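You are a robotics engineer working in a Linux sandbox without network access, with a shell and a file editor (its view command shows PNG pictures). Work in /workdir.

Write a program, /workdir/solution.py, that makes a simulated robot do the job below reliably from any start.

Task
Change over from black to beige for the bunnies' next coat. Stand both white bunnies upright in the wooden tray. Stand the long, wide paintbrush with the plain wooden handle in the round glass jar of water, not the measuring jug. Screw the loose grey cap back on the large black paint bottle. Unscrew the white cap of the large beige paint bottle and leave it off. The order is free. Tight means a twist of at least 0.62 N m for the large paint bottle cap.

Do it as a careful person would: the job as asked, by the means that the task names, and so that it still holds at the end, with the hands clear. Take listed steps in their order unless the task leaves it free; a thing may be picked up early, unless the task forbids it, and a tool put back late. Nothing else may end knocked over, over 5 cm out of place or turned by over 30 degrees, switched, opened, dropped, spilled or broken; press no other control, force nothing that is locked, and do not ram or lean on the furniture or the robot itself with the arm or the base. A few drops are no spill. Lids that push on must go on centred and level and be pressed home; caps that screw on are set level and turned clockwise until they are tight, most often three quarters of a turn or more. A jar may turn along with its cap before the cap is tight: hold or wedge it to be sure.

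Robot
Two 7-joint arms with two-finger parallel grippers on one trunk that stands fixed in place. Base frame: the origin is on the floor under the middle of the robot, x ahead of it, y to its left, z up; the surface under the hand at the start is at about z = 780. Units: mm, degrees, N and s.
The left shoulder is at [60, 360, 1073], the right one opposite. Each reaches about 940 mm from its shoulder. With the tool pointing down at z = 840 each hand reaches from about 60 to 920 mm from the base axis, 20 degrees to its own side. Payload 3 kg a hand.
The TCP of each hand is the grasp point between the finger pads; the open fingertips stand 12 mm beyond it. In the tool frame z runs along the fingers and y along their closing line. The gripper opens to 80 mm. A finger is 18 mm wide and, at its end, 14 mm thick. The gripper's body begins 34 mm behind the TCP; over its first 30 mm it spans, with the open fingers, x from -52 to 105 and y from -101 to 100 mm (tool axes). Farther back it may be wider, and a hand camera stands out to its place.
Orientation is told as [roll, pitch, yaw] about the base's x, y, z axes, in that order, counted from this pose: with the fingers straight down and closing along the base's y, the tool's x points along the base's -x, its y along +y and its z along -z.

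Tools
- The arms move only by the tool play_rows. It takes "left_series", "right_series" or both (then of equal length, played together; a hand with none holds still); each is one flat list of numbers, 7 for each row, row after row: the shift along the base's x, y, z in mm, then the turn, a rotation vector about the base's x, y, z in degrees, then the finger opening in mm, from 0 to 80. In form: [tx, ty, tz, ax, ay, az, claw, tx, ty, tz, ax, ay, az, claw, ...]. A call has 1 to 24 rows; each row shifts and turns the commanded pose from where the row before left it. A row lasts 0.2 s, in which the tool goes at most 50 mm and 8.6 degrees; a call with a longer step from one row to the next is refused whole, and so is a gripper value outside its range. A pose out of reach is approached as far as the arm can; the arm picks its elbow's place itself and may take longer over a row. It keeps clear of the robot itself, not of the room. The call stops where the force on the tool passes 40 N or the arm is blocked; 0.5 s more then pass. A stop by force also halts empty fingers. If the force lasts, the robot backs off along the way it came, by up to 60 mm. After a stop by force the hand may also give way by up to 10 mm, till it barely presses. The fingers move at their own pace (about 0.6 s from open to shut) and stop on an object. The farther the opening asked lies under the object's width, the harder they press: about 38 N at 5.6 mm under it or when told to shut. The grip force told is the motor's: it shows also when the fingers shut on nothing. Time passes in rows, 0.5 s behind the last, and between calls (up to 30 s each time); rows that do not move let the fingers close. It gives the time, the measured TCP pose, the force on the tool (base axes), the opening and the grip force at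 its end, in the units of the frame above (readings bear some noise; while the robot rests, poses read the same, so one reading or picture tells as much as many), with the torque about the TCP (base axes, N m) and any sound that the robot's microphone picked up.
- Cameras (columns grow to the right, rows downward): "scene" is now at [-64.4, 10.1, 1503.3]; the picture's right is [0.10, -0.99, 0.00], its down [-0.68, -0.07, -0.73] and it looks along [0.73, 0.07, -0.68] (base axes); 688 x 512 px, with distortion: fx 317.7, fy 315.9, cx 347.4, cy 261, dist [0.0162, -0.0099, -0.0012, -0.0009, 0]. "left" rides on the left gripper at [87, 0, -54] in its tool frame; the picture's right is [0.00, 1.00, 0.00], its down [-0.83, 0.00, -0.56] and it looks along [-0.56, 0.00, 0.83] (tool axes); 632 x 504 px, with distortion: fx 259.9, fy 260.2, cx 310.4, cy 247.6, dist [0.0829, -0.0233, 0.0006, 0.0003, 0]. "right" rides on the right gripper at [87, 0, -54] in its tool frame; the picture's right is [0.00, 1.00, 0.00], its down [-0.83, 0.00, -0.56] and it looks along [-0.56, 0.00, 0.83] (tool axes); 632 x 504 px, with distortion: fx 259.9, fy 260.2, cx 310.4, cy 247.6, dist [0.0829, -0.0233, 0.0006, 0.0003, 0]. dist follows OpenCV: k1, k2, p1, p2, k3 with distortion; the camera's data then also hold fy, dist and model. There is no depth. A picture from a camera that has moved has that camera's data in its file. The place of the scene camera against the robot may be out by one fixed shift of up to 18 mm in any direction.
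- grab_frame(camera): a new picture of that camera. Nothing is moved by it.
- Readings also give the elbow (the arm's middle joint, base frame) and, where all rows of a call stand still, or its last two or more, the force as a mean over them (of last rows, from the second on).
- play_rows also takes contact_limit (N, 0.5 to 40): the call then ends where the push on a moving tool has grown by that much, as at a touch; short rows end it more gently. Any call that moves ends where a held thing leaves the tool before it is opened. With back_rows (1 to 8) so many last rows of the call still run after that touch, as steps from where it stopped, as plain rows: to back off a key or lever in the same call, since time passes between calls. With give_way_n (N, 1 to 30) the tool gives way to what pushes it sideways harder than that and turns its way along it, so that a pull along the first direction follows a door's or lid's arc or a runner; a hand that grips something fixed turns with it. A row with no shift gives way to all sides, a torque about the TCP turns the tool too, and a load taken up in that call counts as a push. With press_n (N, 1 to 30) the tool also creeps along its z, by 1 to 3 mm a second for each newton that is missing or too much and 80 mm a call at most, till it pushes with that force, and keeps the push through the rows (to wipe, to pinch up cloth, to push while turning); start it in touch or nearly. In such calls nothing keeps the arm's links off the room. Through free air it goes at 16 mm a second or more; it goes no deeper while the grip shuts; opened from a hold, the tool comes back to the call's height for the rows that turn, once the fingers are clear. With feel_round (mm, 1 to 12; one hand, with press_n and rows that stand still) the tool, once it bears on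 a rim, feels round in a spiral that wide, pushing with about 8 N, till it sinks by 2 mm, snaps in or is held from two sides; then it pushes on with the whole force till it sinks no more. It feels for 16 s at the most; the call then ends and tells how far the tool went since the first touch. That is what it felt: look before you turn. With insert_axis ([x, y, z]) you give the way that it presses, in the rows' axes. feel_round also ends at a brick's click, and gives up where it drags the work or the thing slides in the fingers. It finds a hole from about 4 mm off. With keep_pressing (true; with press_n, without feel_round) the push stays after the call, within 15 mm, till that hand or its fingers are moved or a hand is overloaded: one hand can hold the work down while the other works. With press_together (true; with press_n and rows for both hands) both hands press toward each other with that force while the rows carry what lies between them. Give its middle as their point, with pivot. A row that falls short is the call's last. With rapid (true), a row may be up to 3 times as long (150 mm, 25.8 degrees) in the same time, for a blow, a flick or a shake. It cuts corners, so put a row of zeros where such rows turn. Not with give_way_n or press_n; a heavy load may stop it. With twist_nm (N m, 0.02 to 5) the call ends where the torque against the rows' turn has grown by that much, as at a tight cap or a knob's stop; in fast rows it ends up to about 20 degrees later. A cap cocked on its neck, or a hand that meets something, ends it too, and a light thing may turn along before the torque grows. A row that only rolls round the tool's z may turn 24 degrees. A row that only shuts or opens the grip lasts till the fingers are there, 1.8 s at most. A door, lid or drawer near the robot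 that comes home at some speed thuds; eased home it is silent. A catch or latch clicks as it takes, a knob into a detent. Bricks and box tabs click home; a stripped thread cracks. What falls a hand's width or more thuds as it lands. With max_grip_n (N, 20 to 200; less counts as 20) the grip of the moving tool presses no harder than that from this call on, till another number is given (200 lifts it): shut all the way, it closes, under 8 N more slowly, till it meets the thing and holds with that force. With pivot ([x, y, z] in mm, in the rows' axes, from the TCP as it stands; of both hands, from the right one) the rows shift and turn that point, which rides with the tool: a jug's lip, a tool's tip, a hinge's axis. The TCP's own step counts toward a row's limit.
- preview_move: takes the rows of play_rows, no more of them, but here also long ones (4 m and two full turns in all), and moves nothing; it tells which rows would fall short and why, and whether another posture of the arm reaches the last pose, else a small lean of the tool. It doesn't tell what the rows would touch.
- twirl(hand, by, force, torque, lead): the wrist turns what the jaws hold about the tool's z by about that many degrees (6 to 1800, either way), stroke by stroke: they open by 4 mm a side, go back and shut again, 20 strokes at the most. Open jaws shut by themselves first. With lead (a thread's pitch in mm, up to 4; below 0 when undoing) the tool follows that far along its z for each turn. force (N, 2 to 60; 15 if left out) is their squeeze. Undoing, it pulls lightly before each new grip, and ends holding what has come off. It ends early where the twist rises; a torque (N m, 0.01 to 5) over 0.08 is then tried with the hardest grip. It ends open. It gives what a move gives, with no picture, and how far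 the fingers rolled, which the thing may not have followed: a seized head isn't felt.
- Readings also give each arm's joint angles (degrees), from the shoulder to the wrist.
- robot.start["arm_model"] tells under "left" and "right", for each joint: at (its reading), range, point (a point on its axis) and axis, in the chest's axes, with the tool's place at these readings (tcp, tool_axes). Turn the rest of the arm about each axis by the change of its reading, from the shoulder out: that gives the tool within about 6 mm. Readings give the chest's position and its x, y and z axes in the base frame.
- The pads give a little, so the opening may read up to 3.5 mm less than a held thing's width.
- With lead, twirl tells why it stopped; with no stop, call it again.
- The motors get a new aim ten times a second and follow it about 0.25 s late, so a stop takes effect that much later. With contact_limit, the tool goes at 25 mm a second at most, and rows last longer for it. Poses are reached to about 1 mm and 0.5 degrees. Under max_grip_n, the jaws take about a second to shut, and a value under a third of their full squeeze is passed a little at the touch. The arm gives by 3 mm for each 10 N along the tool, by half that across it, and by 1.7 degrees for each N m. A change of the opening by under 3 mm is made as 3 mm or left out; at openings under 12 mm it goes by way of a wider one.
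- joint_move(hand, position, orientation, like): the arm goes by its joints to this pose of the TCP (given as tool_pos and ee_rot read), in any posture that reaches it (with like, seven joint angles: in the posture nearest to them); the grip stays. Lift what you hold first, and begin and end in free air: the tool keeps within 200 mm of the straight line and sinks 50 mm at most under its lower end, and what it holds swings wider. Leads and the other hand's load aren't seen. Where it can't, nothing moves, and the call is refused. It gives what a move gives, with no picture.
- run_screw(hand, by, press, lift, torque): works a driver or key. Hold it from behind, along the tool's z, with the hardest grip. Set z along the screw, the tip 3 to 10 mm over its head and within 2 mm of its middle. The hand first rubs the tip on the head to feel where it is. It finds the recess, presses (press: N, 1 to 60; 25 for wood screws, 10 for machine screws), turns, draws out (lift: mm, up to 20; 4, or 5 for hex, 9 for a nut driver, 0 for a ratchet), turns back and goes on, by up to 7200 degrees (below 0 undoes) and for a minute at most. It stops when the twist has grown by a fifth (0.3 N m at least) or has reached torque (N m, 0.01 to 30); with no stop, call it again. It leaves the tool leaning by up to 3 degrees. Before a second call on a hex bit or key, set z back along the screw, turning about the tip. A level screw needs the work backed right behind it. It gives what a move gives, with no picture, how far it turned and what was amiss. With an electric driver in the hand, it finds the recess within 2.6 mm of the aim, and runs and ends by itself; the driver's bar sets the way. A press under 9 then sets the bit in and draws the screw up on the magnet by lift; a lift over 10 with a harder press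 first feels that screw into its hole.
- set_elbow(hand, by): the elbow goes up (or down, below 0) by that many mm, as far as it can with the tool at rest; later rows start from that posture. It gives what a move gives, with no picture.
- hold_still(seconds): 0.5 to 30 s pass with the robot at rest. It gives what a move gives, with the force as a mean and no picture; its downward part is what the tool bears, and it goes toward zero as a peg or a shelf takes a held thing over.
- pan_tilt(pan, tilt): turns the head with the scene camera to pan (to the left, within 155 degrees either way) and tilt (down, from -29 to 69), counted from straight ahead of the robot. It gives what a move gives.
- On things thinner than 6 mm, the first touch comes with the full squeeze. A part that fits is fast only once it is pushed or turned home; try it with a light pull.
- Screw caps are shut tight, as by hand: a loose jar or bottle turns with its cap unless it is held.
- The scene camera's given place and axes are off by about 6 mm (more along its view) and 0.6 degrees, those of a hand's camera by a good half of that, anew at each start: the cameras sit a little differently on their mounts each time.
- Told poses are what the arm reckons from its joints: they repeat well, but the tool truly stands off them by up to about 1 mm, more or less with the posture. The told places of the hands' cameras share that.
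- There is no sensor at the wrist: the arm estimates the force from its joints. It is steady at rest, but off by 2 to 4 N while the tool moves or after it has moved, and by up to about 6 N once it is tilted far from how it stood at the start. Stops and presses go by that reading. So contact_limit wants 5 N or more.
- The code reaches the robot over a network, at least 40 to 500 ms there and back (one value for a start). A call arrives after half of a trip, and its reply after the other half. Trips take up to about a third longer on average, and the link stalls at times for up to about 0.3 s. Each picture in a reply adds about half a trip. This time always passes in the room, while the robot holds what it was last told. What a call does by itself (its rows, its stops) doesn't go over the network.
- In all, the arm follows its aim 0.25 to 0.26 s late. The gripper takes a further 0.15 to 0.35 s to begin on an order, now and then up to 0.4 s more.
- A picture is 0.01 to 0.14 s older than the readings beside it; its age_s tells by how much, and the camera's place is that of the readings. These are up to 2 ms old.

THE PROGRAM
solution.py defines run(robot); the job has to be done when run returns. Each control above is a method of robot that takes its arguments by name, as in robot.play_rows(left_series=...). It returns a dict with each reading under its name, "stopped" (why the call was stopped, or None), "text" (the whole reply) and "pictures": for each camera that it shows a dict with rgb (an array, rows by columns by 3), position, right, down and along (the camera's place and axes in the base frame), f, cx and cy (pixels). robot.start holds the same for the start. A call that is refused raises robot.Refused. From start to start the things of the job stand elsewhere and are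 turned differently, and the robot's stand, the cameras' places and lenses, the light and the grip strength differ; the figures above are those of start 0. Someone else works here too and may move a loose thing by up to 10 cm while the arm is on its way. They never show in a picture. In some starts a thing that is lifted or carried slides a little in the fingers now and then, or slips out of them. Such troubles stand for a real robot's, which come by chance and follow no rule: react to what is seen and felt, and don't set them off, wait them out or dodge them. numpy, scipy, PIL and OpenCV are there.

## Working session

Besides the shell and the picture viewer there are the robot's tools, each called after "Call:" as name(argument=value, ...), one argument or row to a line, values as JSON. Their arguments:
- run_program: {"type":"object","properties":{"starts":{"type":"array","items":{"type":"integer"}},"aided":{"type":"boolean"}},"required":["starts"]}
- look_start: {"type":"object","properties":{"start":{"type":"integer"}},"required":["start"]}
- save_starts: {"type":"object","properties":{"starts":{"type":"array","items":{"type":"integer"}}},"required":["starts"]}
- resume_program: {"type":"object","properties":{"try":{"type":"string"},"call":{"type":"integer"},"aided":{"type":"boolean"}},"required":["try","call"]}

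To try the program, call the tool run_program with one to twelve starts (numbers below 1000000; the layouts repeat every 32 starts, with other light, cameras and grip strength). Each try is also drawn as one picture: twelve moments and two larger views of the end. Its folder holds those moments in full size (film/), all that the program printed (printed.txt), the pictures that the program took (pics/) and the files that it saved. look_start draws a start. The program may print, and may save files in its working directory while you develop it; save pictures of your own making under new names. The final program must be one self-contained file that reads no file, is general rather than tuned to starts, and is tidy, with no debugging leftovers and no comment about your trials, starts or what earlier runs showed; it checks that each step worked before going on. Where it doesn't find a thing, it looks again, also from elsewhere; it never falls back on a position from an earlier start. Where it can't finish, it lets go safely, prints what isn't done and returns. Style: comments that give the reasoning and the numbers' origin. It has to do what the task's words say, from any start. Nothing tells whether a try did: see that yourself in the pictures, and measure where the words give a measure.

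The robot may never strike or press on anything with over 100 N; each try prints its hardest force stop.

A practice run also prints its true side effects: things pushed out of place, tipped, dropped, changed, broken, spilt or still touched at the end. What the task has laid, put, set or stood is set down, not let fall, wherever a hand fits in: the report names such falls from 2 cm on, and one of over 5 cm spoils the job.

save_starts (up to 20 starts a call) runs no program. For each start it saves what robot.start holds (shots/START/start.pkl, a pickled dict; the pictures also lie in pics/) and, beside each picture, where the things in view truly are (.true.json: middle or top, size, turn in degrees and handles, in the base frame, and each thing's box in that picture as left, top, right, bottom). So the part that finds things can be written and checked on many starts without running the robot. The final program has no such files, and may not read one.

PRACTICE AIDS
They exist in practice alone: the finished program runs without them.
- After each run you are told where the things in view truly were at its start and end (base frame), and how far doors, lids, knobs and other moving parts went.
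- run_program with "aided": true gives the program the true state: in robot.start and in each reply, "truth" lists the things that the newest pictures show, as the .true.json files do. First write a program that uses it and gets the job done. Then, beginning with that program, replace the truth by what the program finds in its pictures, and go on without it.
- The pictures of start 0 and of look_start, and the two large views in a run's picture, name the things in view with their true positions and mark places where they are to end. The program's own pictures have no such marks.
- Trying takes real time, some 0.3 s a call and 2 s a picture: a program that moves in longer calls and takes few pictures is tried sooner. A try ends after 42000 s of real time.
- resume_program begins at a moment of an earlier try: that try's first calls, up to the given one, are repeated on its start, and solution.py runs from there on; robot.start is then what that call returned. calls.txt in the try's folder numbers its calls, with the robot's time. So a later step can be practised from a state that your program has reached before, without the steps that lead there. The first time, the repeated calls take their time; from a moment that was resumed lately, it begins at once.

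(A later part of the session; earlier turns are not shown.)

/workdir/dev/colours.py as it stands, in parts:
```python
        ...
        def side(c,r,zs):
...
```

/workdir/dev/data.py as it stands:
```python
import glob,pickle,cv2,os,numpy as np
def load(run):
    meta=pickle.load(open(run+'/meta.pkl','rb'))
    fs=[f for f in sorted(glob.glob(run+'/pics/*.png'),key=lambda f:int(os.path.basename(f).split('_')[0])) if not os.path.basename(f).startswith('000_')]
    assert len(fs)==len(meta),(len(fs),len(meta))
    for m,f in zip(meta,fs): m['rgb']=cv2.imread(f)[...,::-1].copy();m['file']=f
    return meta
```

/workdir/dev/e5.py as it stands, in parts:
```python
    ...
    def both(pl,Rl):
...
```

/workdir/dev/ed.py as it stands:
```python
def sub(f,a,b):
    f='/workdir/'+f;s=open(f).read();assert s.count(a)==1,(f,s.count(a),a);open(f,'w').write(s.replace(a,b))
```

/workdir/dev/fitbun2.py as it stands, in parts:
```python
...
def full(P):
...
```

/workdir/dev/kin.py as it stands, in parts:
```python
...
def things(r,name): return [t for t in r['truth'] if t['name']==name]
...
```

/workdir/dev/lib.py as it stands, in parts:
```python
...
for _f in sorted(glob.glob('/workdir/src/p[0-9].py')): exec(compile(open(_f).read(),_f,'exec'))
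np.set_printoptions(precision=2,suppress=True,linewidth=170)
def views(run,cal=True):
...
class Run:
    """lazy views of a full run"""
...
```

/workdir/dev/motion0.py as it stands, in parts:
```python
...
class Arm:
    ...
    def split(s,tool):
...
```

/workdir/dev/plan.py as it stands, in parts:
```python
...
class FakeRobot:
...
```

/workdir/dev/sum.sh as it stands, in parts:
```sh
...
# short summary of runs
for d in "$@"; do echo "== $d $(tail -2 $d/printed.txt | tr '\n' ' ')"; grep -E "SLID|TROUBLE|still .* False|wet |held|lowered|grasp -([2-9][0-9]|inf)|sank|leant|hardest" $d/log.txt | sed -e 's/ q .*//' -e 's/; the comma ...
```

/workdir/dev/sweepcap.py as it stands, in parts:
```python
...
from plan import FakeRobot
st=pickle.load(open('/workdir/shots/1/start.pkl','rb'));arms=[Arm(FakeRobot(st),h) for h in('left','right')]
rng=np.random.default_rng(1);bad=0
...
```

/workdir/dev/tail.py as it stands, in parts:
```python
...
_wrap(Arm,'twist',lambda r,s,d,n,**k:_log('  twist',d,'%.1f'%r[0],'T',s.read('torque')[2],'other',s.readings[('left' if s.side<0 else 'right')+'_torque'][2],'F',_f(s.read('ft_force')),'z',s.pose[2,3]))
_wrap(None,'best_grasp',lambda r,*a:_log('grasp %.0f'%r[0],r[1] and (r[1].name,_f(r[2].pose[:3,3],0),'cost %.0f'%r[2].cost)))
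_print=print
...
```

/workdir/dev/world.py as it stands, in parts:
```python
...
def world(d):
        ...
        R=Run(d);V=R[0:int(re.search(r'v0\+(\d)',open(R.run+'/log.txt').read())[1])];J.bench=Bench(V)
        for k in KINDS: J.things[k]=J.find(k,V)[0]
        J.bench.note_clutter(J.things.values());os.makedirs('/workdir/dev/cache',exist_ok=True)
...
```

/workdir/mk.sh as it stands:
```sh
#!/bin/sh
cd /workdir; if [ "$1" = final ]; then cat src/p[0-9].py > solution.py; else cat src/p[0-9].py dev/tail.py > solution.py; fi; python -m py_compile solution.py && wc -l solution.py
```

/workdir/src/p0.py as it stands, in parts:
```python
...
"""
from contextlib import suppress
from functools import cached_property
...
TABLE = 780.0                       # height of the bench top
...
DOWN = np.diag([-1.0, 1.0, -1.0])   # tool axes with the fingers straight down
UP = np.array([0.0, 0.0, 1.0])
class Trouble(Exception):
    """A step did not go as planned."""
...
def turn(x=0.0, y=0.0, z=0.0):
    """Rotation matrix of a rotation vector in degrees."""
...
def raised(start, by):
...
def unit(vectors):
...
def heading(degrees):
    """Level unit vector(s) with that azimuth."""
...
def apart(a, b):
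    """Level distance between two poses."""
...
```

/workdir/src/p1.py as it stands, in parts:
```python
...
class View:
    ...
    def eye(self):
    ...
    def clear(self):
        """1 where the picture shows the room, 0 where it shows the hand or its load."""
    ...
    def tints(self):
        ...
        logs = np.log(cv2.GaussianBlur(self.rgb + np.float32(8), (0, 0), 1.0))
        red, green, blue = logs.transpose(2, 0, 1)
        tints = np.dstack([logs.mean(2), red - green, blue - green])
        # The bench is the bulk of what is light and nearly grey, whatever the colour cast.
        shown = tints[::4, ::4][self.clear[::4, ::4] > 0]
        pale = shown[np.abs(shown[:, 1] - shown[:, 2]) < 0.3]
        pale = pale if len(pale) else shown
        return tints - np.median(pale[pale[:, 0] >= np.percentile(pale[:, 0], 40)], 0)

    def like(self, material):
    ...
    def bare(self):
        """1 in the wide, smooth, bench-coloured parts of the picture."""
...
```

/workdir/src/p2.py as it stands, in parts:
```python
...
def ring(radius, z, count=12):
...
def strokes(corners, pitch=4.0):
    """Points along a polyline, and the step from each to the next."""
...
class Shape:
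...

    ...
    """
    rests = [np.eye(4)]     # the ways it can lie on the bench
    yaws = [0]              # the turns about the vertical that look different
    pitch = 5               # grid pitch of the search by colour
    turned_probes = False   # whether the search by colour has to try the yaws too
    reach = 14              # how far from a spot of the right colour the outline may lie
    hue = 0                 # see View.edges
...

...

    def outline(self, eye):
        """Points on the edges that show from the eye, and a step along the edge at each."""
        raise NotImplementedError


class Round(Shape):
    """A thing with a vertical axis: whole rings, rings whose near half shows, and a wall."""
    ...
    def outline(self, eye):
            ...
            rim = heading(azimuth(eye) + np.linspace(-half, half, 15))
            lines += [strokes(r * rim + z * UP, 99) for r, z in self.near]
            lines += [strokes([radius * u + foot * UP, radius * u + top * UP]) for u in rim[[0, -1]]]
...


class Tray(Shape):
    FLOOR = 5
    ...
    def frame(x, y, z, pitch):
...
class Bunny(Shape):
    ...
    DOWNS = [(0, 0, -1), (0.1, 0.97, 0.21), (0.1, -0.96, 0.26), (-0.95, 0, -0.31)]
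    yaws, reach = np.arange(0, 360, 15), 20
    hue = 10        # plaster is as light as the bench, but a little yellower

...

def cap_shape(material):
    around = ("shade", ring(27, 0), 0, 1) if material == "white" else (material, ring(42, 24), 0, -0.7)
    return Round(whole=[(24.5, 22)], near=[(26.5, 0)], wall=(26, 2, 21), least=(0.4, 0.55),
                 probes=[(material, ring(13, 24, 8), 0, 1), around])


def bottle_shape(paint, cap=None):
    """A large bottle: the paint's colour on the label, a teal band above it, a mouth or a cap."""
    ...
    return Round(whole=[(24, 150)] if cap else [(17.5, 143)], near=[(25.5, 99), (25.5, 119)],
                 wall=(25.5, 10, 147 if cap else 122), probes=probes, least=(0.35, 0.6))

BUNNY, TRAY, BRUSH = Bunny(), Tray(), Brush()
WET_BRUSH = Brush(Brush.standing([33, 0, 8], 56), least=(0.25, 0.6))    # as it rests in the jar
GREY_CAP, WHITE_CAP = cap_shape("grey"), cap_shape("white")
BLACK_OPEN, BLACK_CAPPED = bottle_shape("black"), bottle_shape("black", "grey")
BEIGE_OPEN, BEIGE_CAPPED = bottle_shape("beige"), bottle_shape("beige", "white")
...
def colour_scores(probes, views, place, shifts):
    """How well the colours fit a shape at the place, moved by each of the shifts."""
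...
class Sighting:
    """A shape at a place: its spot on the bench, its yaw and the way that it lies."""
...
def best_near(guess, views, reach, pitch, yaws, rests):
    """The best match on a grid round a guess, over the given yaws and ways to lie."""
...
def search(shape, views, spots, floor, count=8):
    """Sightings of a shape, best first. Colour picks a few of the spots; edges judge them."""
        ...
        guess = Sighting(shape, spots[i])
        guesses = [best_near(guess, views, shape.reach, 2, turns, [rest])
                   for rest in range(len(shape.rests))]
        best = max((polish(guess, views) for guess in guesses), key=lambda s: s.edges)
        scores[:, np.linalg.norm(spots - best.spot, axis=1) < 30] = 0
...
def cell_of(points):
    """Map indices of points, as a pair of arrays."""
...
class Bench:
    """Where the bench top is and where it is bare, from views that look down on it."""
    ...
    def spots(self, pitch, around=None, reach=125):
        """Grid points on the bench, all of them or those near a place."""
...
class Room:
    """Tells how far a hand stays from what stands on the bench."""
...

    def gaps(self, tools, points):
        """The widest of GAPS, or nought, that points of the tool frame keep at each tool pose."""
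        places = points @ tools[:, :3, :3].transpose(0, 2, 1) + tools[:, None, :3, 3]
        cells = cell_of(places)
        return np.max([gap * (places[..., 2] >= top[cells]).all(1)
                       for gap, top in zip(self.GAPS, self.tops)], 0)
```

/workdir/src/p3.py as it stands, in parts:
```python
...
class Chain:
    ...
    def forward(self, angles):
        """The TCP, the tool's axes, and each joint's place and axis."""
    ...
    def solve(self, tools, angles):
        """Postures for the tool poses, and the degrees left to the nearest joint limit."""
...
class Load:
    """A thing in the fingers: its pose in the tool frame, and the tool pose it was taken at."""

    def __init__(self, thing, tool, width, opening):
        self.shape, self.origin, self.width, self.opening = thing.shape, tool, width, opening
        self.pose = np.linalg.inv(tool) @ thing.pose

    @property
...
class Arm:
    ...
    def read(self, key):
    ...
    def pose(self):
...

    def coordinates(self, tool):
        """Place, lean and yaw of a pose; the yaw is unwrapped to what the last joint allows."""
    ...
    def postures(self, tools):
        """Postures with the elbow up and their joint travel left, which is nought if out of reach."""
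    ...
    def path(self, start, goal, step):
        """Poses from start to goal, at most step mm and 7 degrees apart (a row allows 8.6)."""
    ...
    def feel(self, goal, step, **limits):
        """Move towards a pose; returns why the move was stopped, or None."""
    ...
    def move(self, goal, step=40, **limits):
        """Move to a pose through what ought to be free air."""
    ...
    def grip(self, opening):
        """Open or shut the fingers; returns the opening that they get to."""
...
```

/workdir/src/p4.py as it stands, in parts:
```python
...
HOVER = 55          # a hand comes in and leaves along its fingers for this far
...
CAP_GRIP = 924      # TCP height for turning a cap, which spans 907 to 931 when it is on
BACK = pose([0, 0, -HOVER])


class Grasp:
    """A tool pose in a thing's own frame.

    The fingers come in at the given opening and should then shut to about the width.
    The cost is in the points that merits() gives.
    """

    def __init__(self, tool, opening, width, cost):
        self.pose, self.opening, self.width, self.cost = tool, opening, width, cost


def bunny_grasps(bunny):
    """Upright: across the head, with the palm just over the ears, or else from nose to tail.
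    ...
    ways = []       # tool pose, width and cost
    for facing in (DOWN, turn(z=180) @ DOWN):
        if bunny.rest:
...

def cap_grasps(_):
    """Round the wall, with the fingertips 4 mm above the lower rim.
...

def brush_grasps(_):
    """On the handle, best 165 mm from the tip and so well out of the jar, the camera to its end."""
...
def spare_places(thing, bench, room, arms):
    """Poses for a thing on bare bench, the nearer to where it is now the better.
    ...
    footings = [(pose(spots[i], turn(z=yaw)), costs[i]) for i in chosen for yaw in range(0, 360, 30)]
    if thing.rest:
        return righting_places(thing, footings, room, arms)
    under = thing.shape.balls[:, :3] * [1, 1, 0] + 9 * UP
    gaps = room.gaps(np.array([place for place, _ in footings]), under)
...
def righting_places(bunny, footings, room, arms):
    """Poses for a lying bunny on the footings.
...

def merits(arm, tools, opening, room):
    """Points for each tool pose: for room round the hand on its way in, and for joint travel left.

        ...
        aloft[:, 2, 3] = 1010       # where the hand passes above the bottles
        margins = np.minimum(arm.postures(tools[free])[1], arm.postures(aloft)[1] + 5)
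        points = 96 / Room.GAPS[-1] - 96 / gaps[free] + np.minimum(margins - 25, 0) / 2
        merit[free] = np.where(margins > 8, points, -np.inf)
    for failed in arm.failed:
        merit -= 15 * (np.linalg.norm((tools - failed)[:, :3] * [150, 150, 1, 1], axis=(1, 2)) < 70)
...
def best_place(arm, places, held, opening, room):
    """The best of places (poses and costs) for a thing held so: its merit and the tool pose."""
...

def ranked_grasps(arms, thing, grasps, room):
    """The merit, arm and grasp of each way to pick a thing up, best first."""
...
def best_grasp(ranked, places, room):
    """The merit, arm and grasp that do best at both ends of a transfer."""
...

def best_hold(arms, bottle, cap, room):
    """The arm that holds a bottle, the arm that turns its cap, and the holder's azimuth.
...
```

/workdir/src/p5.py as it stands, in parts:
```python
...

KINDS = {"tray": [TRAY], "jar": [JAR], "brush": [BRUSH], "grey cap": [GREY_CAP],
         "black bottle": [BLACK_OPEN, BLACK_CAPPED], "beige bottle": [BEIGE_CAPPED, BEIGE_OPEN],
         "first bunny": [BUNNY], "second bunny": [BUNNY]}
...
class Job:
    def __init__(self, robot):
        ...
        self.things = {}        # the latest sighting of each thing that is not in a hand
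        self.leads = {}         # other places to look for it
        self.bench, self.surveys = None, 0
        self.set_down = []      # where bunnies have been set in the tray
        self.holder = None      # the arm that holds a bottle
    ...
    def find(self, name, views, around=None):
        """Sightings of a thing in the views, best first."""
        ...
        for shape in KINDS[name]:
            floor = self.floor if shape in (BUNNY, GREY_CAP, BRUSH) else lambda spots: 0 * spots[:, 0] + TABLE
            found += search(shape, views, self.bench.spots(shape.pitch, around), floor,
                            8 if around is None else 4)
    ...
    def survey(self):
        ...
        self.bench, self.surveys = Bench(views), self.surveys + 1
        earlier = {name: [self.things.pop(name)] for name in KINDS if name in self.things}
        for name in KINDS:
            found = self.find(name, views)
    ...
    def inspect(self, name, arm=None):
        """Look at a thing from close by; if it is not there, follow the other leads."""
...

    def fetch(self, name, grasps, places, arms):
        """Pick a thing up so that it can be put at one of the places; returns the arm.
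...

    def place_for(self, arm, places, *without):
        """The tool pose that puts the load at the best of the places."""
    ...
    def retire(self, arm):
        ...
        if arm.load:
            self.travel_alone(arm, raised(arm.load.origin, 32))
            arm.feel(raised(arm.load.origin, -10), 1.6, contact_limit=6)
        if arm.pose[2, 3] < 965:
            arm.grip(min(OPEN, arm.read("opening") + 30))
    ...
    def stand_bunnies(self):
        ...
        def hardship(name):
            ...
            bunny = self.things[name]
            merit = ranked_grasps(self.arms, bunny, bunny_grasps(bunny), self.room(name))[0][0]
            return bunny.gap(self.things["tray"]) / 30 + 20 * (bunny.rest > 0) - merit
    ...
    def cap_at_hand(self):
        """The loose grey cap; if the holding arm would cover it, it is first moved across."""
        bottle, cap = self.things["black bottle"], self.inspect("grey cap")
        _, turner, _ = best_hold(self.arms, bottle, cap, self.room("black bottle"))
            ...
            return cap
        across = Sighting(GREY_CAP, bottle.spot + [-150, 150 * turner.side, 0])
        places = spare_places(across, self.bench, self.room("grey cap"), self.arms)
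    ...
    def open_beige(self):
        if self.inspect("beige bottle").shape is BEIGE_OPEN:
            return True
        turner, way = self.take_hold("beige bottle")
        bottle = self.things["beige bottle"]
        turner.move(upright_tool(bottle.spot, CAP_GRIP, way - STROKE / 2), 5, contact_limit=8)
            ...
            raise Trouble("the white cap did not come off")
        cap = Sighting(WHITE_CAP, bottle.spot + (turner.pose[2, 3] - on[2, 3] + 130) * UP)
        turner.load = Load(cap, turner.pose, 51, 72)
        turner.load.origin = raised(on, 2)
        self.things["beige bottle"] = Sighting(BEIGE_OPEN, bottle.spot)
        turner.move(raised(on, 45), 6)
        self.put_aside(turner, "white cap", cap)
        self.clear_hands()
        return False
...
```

View /tmp/a.png

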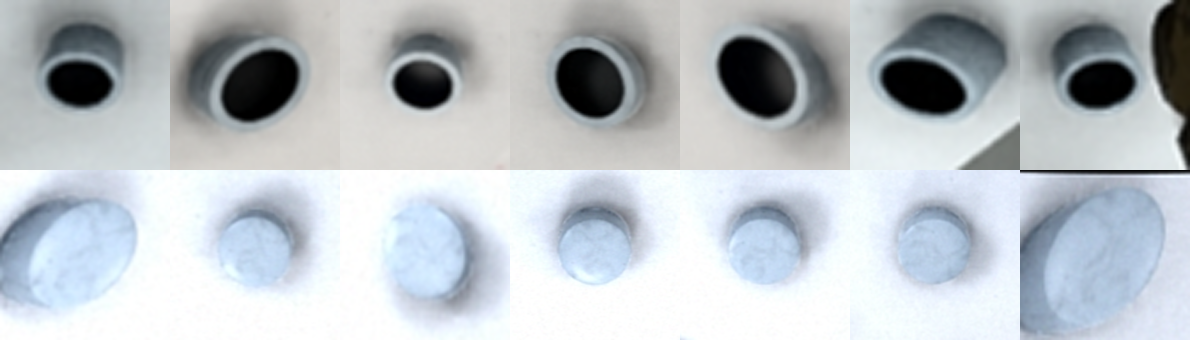

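```bash
cd /workdir/dev; cat > evc.py <<'E'
"""colour/edge scores at the recorded (true) sightings of close inspections and surveys"""
from lib import *
import re
rows={}
for d in sorted(glob.glob('/workdir/runs/02[0-9]*')):
    R=Run(d);seen=set();out=[]
    sat=[np.mean(R[i].rgb.max(2)>250) for i in(1,5)]
    for l in open(d+'/log.txt'):
        m=re.search(r'find (.*) v(\d+)\+3 (\w+)\((\S+) (\S+) (\S+) y(\S+) r(\d) c\S+ e\S+\) err (\S+) (\S+)',l)
        if not m or np.hypot(float(m[9]),float(m[10]))>6: continue
        key=(m[3],m[6],m[1])
        if key in seen: continue
        seen.add(key);V=R[int(m[2]):int(m[2])+3];sh=globals()[m[3]]
        s=Sighting(sh,[float(m[i]) for i in(4,5,6)],float(m[7]),int(m[8]))
        c=colour_scores(sh.probes,V,s.footing,np.zeros((1,3)))[0]
        rows.setdefault(m[3],[]).append((round(c,2),d.split('start')[1],round(max(sat),2)))
for k,v in rows.items(): print(k,len(v),'least',globals()[k].least[0],'median %.2f'%np.median([x[0] for x in v]),*['%.2f(%s,%.2f)'%x for x in sorted(v)[:5]])
print(sorted({(x[2],x[1]) for v in rows.values() for x in v if x[2]>.03}).__repr__().replace('np.float64',''))
E
export OMP_NUM_THREADS=1; python evc.py; cd ..; python - <<'E'
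import sys;sys.path.insert(0,'dev')
from ed import sub
sub('src/p1.py','''        red, green, blue = logs.transpose(2, 0, 1)
        tints = np.dstack([logs.mean(2), red - green, blue - green])
        # The bench is the bulk of what is light and nearly grey, whatever the colour cast.
        shown = tints[::4, ::4][self.clear[::4, ::4] > 0]
        pale = shown[np.abs(shown[:, 1] - shown[:, 2]) < 0.3]
        pale = pale if len(pale) else shown
        return tints - np.median(pale[pale[:, 0] >= np.percentile(pale[:, 0], 40)], 0)
''','''        mixing, ceiling = np.float32([[1 / 3, 1, 0], [1 / 3, -1, -1], [1 / 3, 0, 1]]), np.log(258)

        def bench_tint(shown):
            """The bench is the bulk of what is light and nearly grey, whatever the colour cast."""
            pale = np.vstack([shown[np.abs(shown[:, 0] - shown[:, 2]) < 0.3], [ceiling] * 3]) @ mixing
            return np.median(pale[pale[:, 0] >= np.percentile(pale[:, 0], 40)], 0)

        # Overexposed pixels have lost their hue: they do not count for the cast and are made grey.
        shown = logs[::4, ::4][self.clear[::4, ::4] > 0]
        _, red, blue = bench_tint(shown[shown.max(1) < ceiling])
        cast = np.array([red, 0, blue]) - (red + blue) / 3
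        return np.float32(np.minimum(logs - cast, ceiling - cast.max()) - bench_tint(shown)[0]) @ mixing
''')
E
cd dev; python evc.py
```

```text
TRAY 36 least 0.35 median 0.90 0.67(82,0.00) 0.78(41,0.02) 0.78(42,0.00) 0.79(84,0.00) 0.82(78,0.00)
BUNNY 135 least 0.15 median 0.59 0.22(87,0.10) 0.35(109,0.00) 0.37(54,0.26) 0.40(78,0.00) 0.41(63,0.22)
BLACK_OPEN 35 least 0.35 median 0.90 0.79(38,0.01) 0.79(54,0.26) 0.79(96,0.51) 0.82(93,0.00) 0.83(63,0.22)
GREY_CAP 35 least 0.4 median 0.93 0.30(96,0.51) 0.71(54,0.26) 0.88(63,0.22) 0.88(92,0.00) 0.90(38,0.01)
BEIGE_CAPPED 32 least 0.35 median 0.69 0.46(42,0.00) 0.54(122,0.00) 0.56(58,0.00) 0.59(39,0.05) 0.59(41,0.02)
JAR 32 least 0.15 median 0.58 0.46(54,0.26) 0.47(93,0.00) 0.50(49,0.00) 0.51(92,0.00) 0.52(83,0.02)
BRUSH 32 least 0.6 median 1.20 1.08(63,0.22) 1.09(94,0.25) 1.11(65,0.00) 1.14(54,0.26) 1.17(82,0.00)
BLACK_CAPPED 32 least 0.35 median 0.94 0.75(38,0.01) 0.83(93,0.00) 0.84(54,0.26) 0.85(42,0.00) 0.85(63,0.22)
BEIGE_OPEN 32 least 0.35 median 0.63 0.40(42,0.00) 0.44(122,0.00) 0.49(80,0.00) 0.50(58,0.00) 0.52(41,0.02)
[((0.05), '39'), ((0.1), '87'), ((0.14), '98'), ((0.22), '63'), ((0.25), '94'), ((0.26), '54'), ((0.51), '96')]
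TRAY 36 least 0.35 median 0.90 0.67(82,0.00) 0.78(42,0.00) 0.79(84,0.00) 0.82(78,0.00) 0.83(109,0.00)
BUNNY 135 least 0.15 median 0.59 0.35(109,0.00) 0.40(78,0.00) 0.41(63,0.22) 0.42(53,0.00) 0.43(78,0.00)
BLACK_OPEN 35 least 0.35 median 0.90 0.79(38,0.01) 0.79(54,0.26) 0.82(93,0.00) 0.83(63,0.22) 0.84(41,0.02)
GREY_CAP 35 least 0.4 median 0.93 0.83(96,0.51) 0.88(92,0.00) 0.90(38,0.01) 0.90(63,0.22) 0.91(87,0.10)
BEIGE_CAPPED 32 least 0.35 median 0.69 0.46(42,0.00) 0.54(122,0.00) 0.56(58,0.00) 0.59(39,0.05) 0.59(41,0.02)
JAR 32 least 0.15 median 0.58 0.47(93,0.00) 0.50(49,0.00) 0.51(92,0.00) 0.52(83,0.02) 0.53(122,0.00)
BRUSH 32 least 0.6 median 1.20 0.78(54,0.26) 0.95(63,0.22) 1.04(65,0.00) 1.07(94,0.25) 1.15(40,0.00)
BLACK_CAPPED 32 least 0.35 median 0.94 0.75(38,0.01) 0.83(93,0.00) 0.84(54,0.26) 0.85(41,0.02) 0.85(42,0.00)
BEIGE_OPEN 32 least 0.35 median 0.63 0.40(42,0.00) 0.44(122,0.00) 0.49(80,0.00) 0.50(58,0.00) 0.52(41,0.02)
[((0.05), '39'), ((0.1), '87'), ((0.14), '98'), ((0.22), '63'), ((0.25), '94'), ((0.26), '54'), ((0.51), '96')]
```

```bash
cd /workdir; python - <<'E'
import sys;sys.path.insert(0,'dev')
from ed import sub
sub('src/p1.py','''        # Overexposed pixels have lost their hue: they do not count for the cast and are made grey.
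''','''        # An overexposed channel does not count for the cast, and is taken to be the brightest.
''')
sub('src/p1.py','''        cast = np.array([red, 0, blue]) - (red + blue) / 3
        return np.float32(np.minimum(logs - cast, ceiling - cast.max()) - bench_tint(shown)[0]) @ mixing
''','''        even = logs - np.float32(np.array([red, 0, blue]) - (red + blue) / 3 + bench_tint(shown)[0])
        return np.where(logs < ceiling, even, even.max(2, keepdims=True)) @ mixing
''')
sub('src/p2.py','''probes=probes, least=(0.35, 0.6))''','''probes=probes, least=(0.25, 0.6))''')
E
cd dev; export OMP_NUM_THREADS=1; python evc.py | head -9; cat > evs.py <<'E'
from lib import *
from plan import FakeRobot
for r in sys.argv[1:]:
    R=Run(r);V=R[0:8];J=Job(FakeRobot(pickle.load(open('/workdir/shots/1/start.pkl','rb'))));J.bench=Bench(V);print(r,'bare',int(J.bench.bare.sum()),'front',J.bench.front)
    for k in list(KINDS)[:8]:
        f=J.find(k,V);J.things[k]=f[0];print('  ',k,*map(S,f[:2]))
E
python evs.py 020_start54 024_start96
```

```text
TRAY 36 least 0.35 median 0.90 0.67(82,0.00) 0.78(42,0.00) 0.79(84,0.00) 0.82(78,0.00) 0.83(109,0.00)
BUNNY 135 least 0.15 median 0.59 0.35(109,0.00) 0.40(78,0.00) 0.41(63,0.22) 0.42(53,0.00) 0.43(78,0.00)
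BLACK_OPEN 35 least 0.25 median 0.90 0.79(38,0.01) 0.79(54,0.26) 0.82(93,0.00) 0.83(63,0.22) 0.84(41,0.02)
GREY_CAP 35 least 0.4 median 0.93 0.85(96,0.51) 0.88(92,0.00) 0.90(38,0.01) 0.90(63,0.22) 0.91(87,0.10)
BEIGE_CAPPED 32 least 0.25 median 0.69 0.46(42,0.00) 0.54(122,0.00) 0.56(58,0.00) 0.59(39,0.05) 0.59(41,0.02)
JAR 32 least 0.15 median 0.58 0.47(93,0.00) 0.50(49,0.00) 0.51(92,0.00) 0.52(83,0.02) 0.53(122,0.00)
BRUSH 32 least 0.6 median 1.21 1.06(65,0.00) 1.07(94,0.25) 1.17(82,0.00) 1.17(84,0.00) 1.18(109,0.00)
BLACK_CAPPED 32 least 0.25 median 0.94 0.75(38,0.01) 0.83(93,0.00) 0.84(54,0.26) 0.85(41,0.02) 0.85(42,0.00)
BEIGE_OPEN 32 least 0.25 median 0.63 0.40(42,0.00) 0.44(122,0.00) 0.49(80,0.00) 0.50(58,0.00) 0.52(41,0.02)
020_start54 bare 80100 front 325.0
   tray (461.0 449.2 y90 r0 c0.88 e1.14) (460.5 397.8 y90 r0 c0.55 e0.59)
   jar (500.2 -211.0 y0 r0 c0.72 e0.88) (904.2 557.0 y0 r0 c0.20 e0.14)
   brush (633.2 -157.0 y81 r0 c1.12 e0.73) (626.0 -211.0 y261 r0 c0.95 e0.51)
   grey cap (520.0 -51.0 y0 r0 c0.81 e0.86)
   black bottle (677.5 51.2 y0 r0 c0.60 e1.38) (677.5 51.0 y0 r0 c0.39 e0.86)
   beige bottle (479.5 139.0 y0 r0 c0.84 e0.97) (479.8 139.0 y0 r0 c0.50 e0.92)
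   first bunny (689.8 275.8 y95 r0 c0.42 e0.51) (748.2 216.2 y99 r0 c0.30 e0.39)
   second bunny (748.2 216.2 y99 r0 c0.30 e0.39) (340.8 -572.5 y229 r0 c0.15 e0.24)
024_start96 bare 97240 front 223.0
   tray (363.0 298.2 y90 r0 c0.90 e1.24) (363.0 340.0 y90 r0 c0.56 e0.65)
   jar (399.2 -360.2 y0 r0 c0.65 e0.85) (406.2 -195.5 y0 r0 c0.19 e0.20)
   brush (531.0 -306.2 y82 r0 c0.88 e0.77) (523.2 -366.5 y264 r0 c0.69 e0.70)
   grey cap (421.2 -199.8 y0 r0 c0.76 e0.68)
   black bottle (578.0 -99.2 y0 r0 c0.69 e1.15) (578.5 -99.5 y0 r0 c0.37 e0.77)
   beige bottle (381.0 -10.5 y0 r0 c0.91 e0.99) (381.0 -10.2 y0 r0 c0.55 e0.83)
   first bunny (592.5 125.2 y92 r0 c0.48 e0.53) (651.8 65.8 y98 r0 c0.41 e0.46)
   second bunny (651.8 65.8 y98 r0 c0.41 e0.46) (456.5 950.0 y300 r2 c0.25 e0.27)
```

```bash
cd /workdir/dev; cat > t5.py <<'E'
from lib import *
from plan import FakeRobot
J=Job(FakeRobot(pickle.load(open('/workdir/shots/28/start.pkl','rb'))))
for a in J.arms:
    tcp,_,P,A=a.chain.forward(a.read('joint angles')[None]);print(a.name,P[0,3:],A[0,5])
a=J.arms[0];q=np.array([[37,53,-3,70,-28,69,-59.]]);T=pose([707.5,44.1,811.5],turn(29,-9.1)@turn(z=-106.6)@DOWN)
q,_=a.chain.solve(T[None],q);tcp,_,P,A=a.chain.forward(q);print(q,P[0,3:],A[0,5],a.postures(T[None]))
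E
python t5.py
```

```text
left [[  71.3   348.23 1399.09]
 [ 444.78  258.48 1317.09]
 [ 444.78  258.48 1317.09]
 [ 530.3   238.42 1209.94]] [ 0.23  0.97 -0.  ]
right [[ 140.99 -333.53 1388.13]
 [ 505.18 -213.03 1304.06]
 [ 505.18 -213.03 1304.06]
 [ 588.57 -185.37 1196.87]] [-0.31  0.95  0.  ]
[[ 35.07  55.41  -3.82  72.71 -29.33  63.82 -58.  ]] [[ 314.31  188.08 1184.57]
 [ 616.05    4.18 1013.11]
 [ 616.05    4.18 1013.11]
 [ 692.34   -4.18  897.75]] [0.71 0.55 0.43] (array([[ 37.29,  55.54,  -7.06,  72.91, -26.43,  63.06, -59.25]]), array([43.46]))
```

```bash
cd /workdir; cp -r src /tmp/src_bak; python - <<'E'
import sys;sys.path.insert(0,'dev')
from ed import sub
sub('src/p0.py','from contextlib import suppress','from collections import namedtuple\nfrom contextlib import suppress')
# shapes
sub('src/p2.py','''    rests = [np.eye(4)]     # the ways it can lie on the bench
    yaws = [0]              # the turns about the vertical that look different
''','''    rests = [np.eye(4)]     # the ways it can lie on the bench
    sought = [0]            # those of them that the probes are meant for
    yaws = [0]              # the turns about the vertical that look different
    spins = [0]             # turns about its own z that make no difference to a grasp
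''')
sub('src/p2.py','''    def outline(self, eye):
        lines = []
        for radius, z in self.whole:
            lines.append(strokes(radius * heading(np.linspace(0, 360, 37)) + z * UP, 99))
''','''    def rings(self, eye):
        return self.whole, self.near

    def outline(self, eye):
        whole, near = self.rings(eye)
        lines = [strokes(r * heading(np.linspace(0, 360, 37)) + z * UP, 99) for r, z in whole]
''')
sub('src/p2.py','for r, z in self.near]','for r, z in near]')
sub('src/p2.py','''class Tray(Shape):''','''class Cap(Round):
    """A loose cap as it looks upright (rest 0), on its side (1) or upside down (2)."""

    def __init__(self, outside, inside, rest):
        probes = [[(outside, ring(13, 24, 8), 0, 1)], [(outside, ring(7, 51, 6), 0, 1)],
                  [(inside, ring(11, 24, 6), 0, 1), (inside, ring(32, 24), 0, -1.5)]][rest]
        if rest < 2:    # a white cap differs from the bench only by the shade at its foot
            probes.append(("shade", ring(27 - 10 * rest, 0), 0, 1) if outside == "white"
                          else (outside, ring(42, 24), 0, -0.7))
        super().__init__([(24.5, 22)], [(26.5, 0)], (26, 2, 21), probes, least=(0.4, 0.55))
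        self.rests, self.sought = [self.tipped(angle) for angle in (0, 90, 180)], [rest]
        if rest == 1:
            self.yaws, self.reach = np.arange(0, 360, 12), 20
        else:
            self.spins = range(0, 360, 4)   # between the jar and a bottle few of these are free

    @staticmethod
    def tipped(angle):
        """Its pose on the bench when it is tipped by an angle."""
        height = np.abs(heading(angle)) @ [12, 26, 0]
        return pose(height * UP, turn(y=angle)) @ pose(-12 * UP)

    def rings(self, eye):
        if eye[2] < 0:
            return self.near + [(20, 0)], self.whole
        return (self.whole, self.near) if eye[2] > 24 else ([], self.whole + self.near)


class Tray(Shape):''')
sub('src/p2.py','''    yaws, reach = np.arange(0, 360, 15), 20
''','''    sought, yaws, reach = range(len(DOWNS)), np.arange(0, 360, 15), 20
''')
sub('src/p2.py','''def cap_shape(material):
    around = ("shade", ring(27, 0), 0, 1) if material == "white" else (material, ring(42, 24), 0, -0.7)
    return Round(whole=[(24.5, 22)], near=[(26.5, 0)], wall=(26, 2, 21), least=(0.4, 0.55),
                 probes=[(material, ring(13, 24, 8), 0, 1), around])


''','')
sub('src/p2.py','''GREY_CAP, WHITE_CAP = cap_shape("grey"), cap_shape("white")
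''','''GREY_CAPS = [Cap("grey", "black", rest) for rest in range(3)]
WHITE_CAPS = [Cap("white", "brown", rest) for rest in range(3)]
''')
sub('src/p2.py','''        guesses = [best_near(guess, views, shape.reach, 2, turns, [rest])
                   for rest in range(len(shape.rests))]
''','''        guesses = [best_near(guess, views, shape.reach, 2, turns, [rest]) for rest in shape.sought]
''')
sub('src/p2.py','''    def gaps(self, tools, points):
        """The widest of GAPS, or nought, that points of the tool frame keep at each tool pose."""
        places = points @ tools[:, :3, :3].transpose(0, 2, 1) + tools[:, None, :3, 3]
        cells = cell_of(places)
        return np.max([gap * (places[..., 2] >= top[cells]).all(1)
                       for gap, top in zip(self.GAPS, self.tops)], 0)''','''    def gaps_at(self, places):
        """The widest of GAPS, or nought, that each row of points of the base frame keeps."""
        cells = cell_of(places)
        return np.max([gap * (places[..., 2] >= top[cells]).all(1)
                       for gap, top in zip(self.GAPS, self.tops)], 0)

    def gaps(self, tools, points):
        """The same for points of the tool frame, at each tool pose."""
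        return self.gaps_at(points @ tools[:, :3, :3].transpose(0, 2, 1) + tools[:, None, :3, 3])''')
# arms
sub('src/p3.py','''    def __init__(self, thing, tool, width, opening):
        self.shape, self.origin, self.width, self.opening = thing.shape, tool, width, opening
        self.pose = np.linalg.inv(tool) @ thing.pose
''','''    def __init__(self, shape, place, tool, width, opening):
        self.shape, self.origin, self.width, self.opening = shape, tool, width, opening
        self.pose = np.linalg.inv(tool) @ place
''')
sub('src/p3.py','''    def coordinates(self, tool):''','''    def undersides(self, angles):
        """Points under the forearm for each posture. At the wrist it juts 130 mm inwards."""
        _, _, joints, axes = self.chain.forward(angles)
        wrist, inwards, back = joints[:, 5], -self.side * axes[:, 5], unit(joints[:, 3] - joints[:, 5])
        middles = np.stack([wrist + a * inwards + b * back
                            for a, b in ((0, 0), (45, 0), (85, 0), (70, 70), (30, 150), (0, 230))], 1)
        half_ball = np.vstack([ring(54, -15), ring(40, -40, 10), ring(15, -54, 4)])
        return (middles[:, :, None] + half_ball).reshape(len(angles), -1, 3)

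    def coordinates(self, tool):''')
# planning
sub('src/p4.py','''BACK = pose([0, 0, -HOVER])


class Grasp:
    """A tool pose in a thing's own frame.

    The fingers come in at the given opening and should then shut to about the width.
    The cost is in the points that merits() gives.
    """

    def __init__(self, tool, opening, width, cost):
        self.pose, self.opening, self.width, self.cost = tool, opening, width, cost
''','''BACK = pose([0, 0, -HOVER])
FACINGS = (DOWN, turn(z=180) @ DOWN)    # the camera on one side of a grasp or on the other

# A tool pose in a thing's own frame. The fingers come in at the opening and should then
# shut to about the width. The cost is in the points that merits() gives.
Grasp = namedtuple("Grasp", "pose opening width cost")
# A way to pick a thing up; tool is the grasp's pose in the base frame.
Choice = namedtuple("Choice", "merit arm grasp tool")
''')
sub('src/p4.py','for facing in (DOWN, turn(z=180) @ DOWN):','for facing in FACINGS:')
s=open('src/p4.py').read();a=s.index('def cap_grasps');b=s.index('def brush_grasps')
s=s[:a]+'''def cap_grasps(cap):
    """Across the wall, the fingertips 4 mm above the bench or past the middle of a cap on its side.

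    The cap may sit a little off the middle of the 18 mm wide pads. To tip it over,
    the hand has to lean far.
    """
    unrest, height = np.linalg.inv(cap.shape.rests[cap.rest]), 27 if cap.rest == 1 else 16
    leans = range(-60, 61, 6) if cap.rest else range(-30, 31, 6)
    return [Grasp(unrest @ pose([aside, 0, height + abs(lean) / 15], turn(y=lean) @ facing), 72, 51,
                  abs(aside) + (0 if cap.rest else abs(lean) / 2))
            for facing, lean, aside in product(FACINGS, leans, (-4, 0, 4))]


'''+s[b:]
a=s.index('def ranked_grasps');b=s.index('def best_hold')
s=s[:a]+'''def choices(arms, thing, grasps, room):
    """A Choice for each arm and grasp, best first."""
    spun, found = thing.pose @ np.array([pose(axes=turn(z=spin)) for spin in thing.shape.spins]), []
    for arm, opening in product(arms, {grasp.opening for grasp in grasps}):
        alike = [grasp for grasp in grasps if grasp.opening == opening]
        tools = np.array([spun @ grasp.pose for grasp in alike])
        table = merits(arm, np.vstack(tools), opening, room).reshape(len(alike), -1)
        found += [Choice(row.max() - grasp.cost, arm, grasp, poses[row.argmax()])
                  for row, grasp, poses in zip(table, alike, tools)]
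    return sorted(found, key=lambda choice: -choice.merit)


def best_transfer(ranked, places, room):
    """The one of the ranked choices that does best at both ends, with its merit for both."""
    best, good = Choice(-np.inf, None, None, None), 0
    cheapest = min((cost for _, cost in places), default=np.inf)
    for merit, arm, grasp, tool in ranked[:80]:
        if merit - cheapest <= best.merit + 2 or good == 12:
            break
        placing = best_place(arm, places, np.linalg.inv(grasp.pose), grasp.opening, room)[0]
        good += placing > -15
        if merit + placing > best.merit:
            best = Choice(merit + placing, arm, grasp, tool)
    return best


'''+s[b:]
open('src/p4.py','w').write(s)
sub('src/p4.py','''    if thing.rest:
        return righting_places(thing, footings, room, arms)
''','''    if thing.rest and thing.shape is BUNNY:
        return righting_places(thing, footings, room, arms)
    if thing.rest:
        return tipping_places(thing, footings)
''')
sub('src/p4.py','''def merits(arm''','''def tipping_places(cap, footings):
    """Poses for a fallen cap, a quarter turn nearer to upright or, failing that, as it is.

    Onto its rim it settles from a tilt; on its side it has to be set square.
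    """
    ways = [(90, 0), (180, 30)] if cap.rest == 2 else [(0, 0), (12, 4), (24, 8), (90, 30)]
    return [(footing @ Cap.tipped(angle), cost + extra) for footing, cost in footings for angle, extra in ways]


def merits(arm''')
sub('src/p4.py','''        margins = np.minimum(arm.postures(tools[free])[1], arm.postures(aloft)[1] + 5)
        points = 96 / Room.GAPS[-1] - 96 / gaps[free] + np.minimum(margins - 25, 0) / 2
        merit[free] = np.where(margins > 8, points, -np.inf)
''','''        angles, margins = arm.postures(tools[free])
        margins = np.minimum(margins, arm.postures(aloft)[1] + 5)
        gaps = np.minimum(gaps[free], room.gaps_at(arm.undersides(angles)))
        points = 96 / Room.GAPS[-1] - 96 / np.maximum(gaps, 1) + np.minimum(margins - 25, 0) / 2
        merit[free] = np.where((margins > 8) & (gaps > 0), points, -np.inf)
''')
sub('src/p4.py','for room round the hand on its way in, and for joint travel left.','for room round the hand and forearm, and for joint travel left.')
# job
sub('src/p5.py','"grey cap": [GREY_CAP],','"grey cap": GREY_CAPS, "white cap": WHITE_CAPS,')
sub('src/p5.py','''        self.leads = {}         # other places to look for it
''','''        self.leads = {}         # other places to look for it
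        self.sought = [name for name in KINDS if name != "white cap"]   # that one only if it is dropped
''')
sub('src/p5.py','''            floor = self.floor if shape in (BUNNY, GREY_CAP, BRUSH) else lambda spots: 0 * spots[:, 0] + TABLE
''','''            carried = isinstance(shape, (Bunny, Cap, Brush))
            floor = self.floor if carried else lambda spots: np.full(len(spots), TABLE)
''')
sub('src/p5.py','''for name in KINDS if name in self.things}
        for name in KINDS:''','''for name in self.sought if name in self.things}
        for name in self.sought:''')
s=open('src/p5.py').read();a=s.index('    def fetch(');b=s.index('    def place_for')
s=s[:a]+'''    def pick(self, name, grasps, places, arms):
        """Pick a thing up so that it can be put at one of the places; returns the arm.

        Where that is too cramped or too far, or the thing has fallen over, it is
        set down on bare bench instead, and None is returned.
        """
        def plan():
            thing, room = self.things[name], self.room(name)
            ranked = choices(arms, thing, grasps(thing), room)
            best = direct = best_transfer(ranked, [] if thing.rest else places(), room)
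            if direct.merit < -40:
                aside = best_transfer(ranked, spare_places(thing, self.bench, room, arms), room)
                best = direct if direct.merit > aside.merit - 15 else aside
            if best.arm is None:
                raise Trouble(f"there is no room to grasp the {name}")
            best.arm.grip(best.grasp.opening)
            return best.arm, best.tool @ BACK, (best.grasp, best.tool, best is direct)

        arm, (grasp, tool, direct) = self.approach(name, plan)
        arm.move(tool, 5, contact_limit=8)
        width = arm.grip(0)
        if abs(width - grasp.width) > 2 + 0.25 * grasp.width:
            raise Trouble(f"the {name} is not in the fingers as it should be")
        thing = self.things.pop(name)
        arm.load = Load(thing.shape, tool @ np.linalg.inv(grasp.pose), arm.pose, width, grasp.opening)
        arm.move(raised(arm.pose, 25), 6)
        if direct:
            return arm
        self.put_aside(arm, name, thing)
        self.inspect(name)
        return None

    def fetch(self, name, grasps, places, arms):
        """Pick a thing up, after righting or moving it if need be; returns the arm."""
        for _ in range(4):
            arm = self.pick(name, grasps, places, arms)
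            if arm:
                return arm
        raise Trouble(f"no good hold on the {name} was found")

    def upright_cap(self, name):
        """Look at a loose cap, and turn it back onto its rim if it has fallen otherwise."""
        self.inspect(name)
        for _ in range(5):
            if not self.things[name].rest:
                return self.things[name]
            self.pick(name, cap_grasps, list, self.arms)
        raise Trouble(f"the {name} could not be turned upright")

'''+s[b:]
open('src/p5.py','w').write(s)
sub('src/p5.py','''merit = ranked_grasps(self.arms, bunny, bunny_grasps(bunny), self.room(name))[0][0]''','''merit = choices(self.arms, bunny, bunny_grasps(bunny), self.room(name))[0].merit''')
sub('src/p5.py','''self.things["black bottle"], self.inspect("grey cap")''','''self.things["black bottle"], self.upright_cap("grey cap")''')
sub('src/p5.py','''across = Sighting(GREY_CAP,''','''across = Sighting(cap.shape,''')
sub('src/p5.py','''        if self.inspect("beige bottle").shape is BEIGE_OPEN:
''','''        if self.inspect("beige bottle").shape is BEIGE_OPEN:
            if "white cap" in self.sought:
                self.upright_cap("white cap")
''')
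sub('src/p5.py','''        cap = Sighting(WHITE_CAP, bottle.spot + (turner.pose[2, 3] - on[2, 3] + 130) * UP)
        turner.load = Load(cap, turner.pose, 51, 72)
''','''        cap = Sighting(WHITE_CAPS[0], bottle.spot + (turner.pose[2, 3] - on[2, 3] + 130) * UP)
        turner.load = Load(cap.shape, cap.pose, turner.pose, 51, 72)
''')
sub('src/p5.py','''        turner.move(raised(on, 45), 6)
        self.put_aside(turner, "white cap", cap)
''','''        self.sought = list(KINDS)
        turner.move(raised(on, 45), 6)
        self.put_aside(turner, "white cap", cap)
        self.sought.remove("white cap")
''')
sub('src/p5.py','''            self.travel_alone(arm, raised(arm.load.origin, 32))
            arm.feel(raised(arm.load.origin, -10), 1.6, contact_limit=6)
''','''            origin = arm.load.origin
            if apart(arm.pose, origin) > 5:
                self.travel_alone(arm, raised(origin, 32))
            arm.feel(raised(origin, -10), 1.6, contact_limit=6)
''')
# dev
sub('dev/tail.py',"_TN={","_NAMES.update({id(c):n for n,l in(('GREY_CAP',GREY_CAPS),('WHITE_CAP',WHITE_CAPS)) for c in l})\n_TN={")
sub('dev/tail.py',"'best_grasp'","'best_transfer'")
sub('dev/lib.py',"np.set_printoptions","GREY_CAP,WHITE_CAP=GREY_CAPS[0],WHITE_CAPS[0]\nranked_grasps=choices\ndef best_grasp(*a): return best_transfer(*a)[:3]\nnp.set_printoptions")
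sub('dev/world.py',"for k in KINDS:","for k in J.sought:")
E
./mk.sh; cd dev; export OMP_NUM_THREADS=1; head -32 /tmp/p1.txt > /tmp/old.txt; (python plan2.py 0 16 > /tmp/q1.txt &); python plan2.py 16 32 > /tmp/q2.txt; sleep 8; cat /tmp/q1.txt /tmp/q2.txt | diff /tmp/old.txt - | grep '^[<>]' | sort -k2,2n -s | cut -c1-140
```

```text
1705 solution.py
< 8 b0 -19l | b1 -5l | black 75 g24 m38 | cap 0r | beige -52 g9 m26 | wcap -10 | brush -7r
> 8 b0 -19l | b1 -5l | black 75 g24 m38 | cap -1r | beige -52 g9 m26 | wcap -10 | brush -7r
< 9 b0 -4l | b1 -9l | black 75 g24 m40 | cap 0r | beige 82 g24 m41 | wcap -8 | brush -7r
> 9 b0 -4l | b1 -9l | black 75 g24 m40 | cap -1r | beige 82 g24 m41 | wcap -8 | brush -7r
< 14 b0 -14l | b1 -5l | black 75 g24 m39 | cap 0r | beige -82 g24 m39 | wcap -12 | brush -7r
> 14 b0 -14l | b1 -5l | black 75 g24 m39 | cap 0r | beige -82 g24 m39 | wcap -20 | brush -7r
< 19 b0 -3l | b1 -5l | black 75 g24 m39 | cap 0r | beige 82 g24 m43 | wcap -8 | brush -7r
> 19 b0 -3l | b1 -5l | black 75 g24 m39 | cap -1r | beige 82 g24 m43 | wcap -10 | brush -7r
< 20 b0 -0l | b1 -2l | black 75 g24 m39 | cap 0r | beige 82 g24 m39 | wcap -8 | brush -7r
> 20 b0 -0l | b1 -2l | black 75 g24 m39 | cap -1r | beige 82 g24 m39 | wcap -9 | brush -7r
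< 31 b0 -1l | b1 -7l | black 75 g24 m41 | cap -0r | beige -82 g24 m41 | wcap -11 | brush -8r
> 31 b0 -1l | b1 -9l | black 75 g24 m41 | cap -0r | beige -82 g24 m41 | wcap -11 | brush -8r
```

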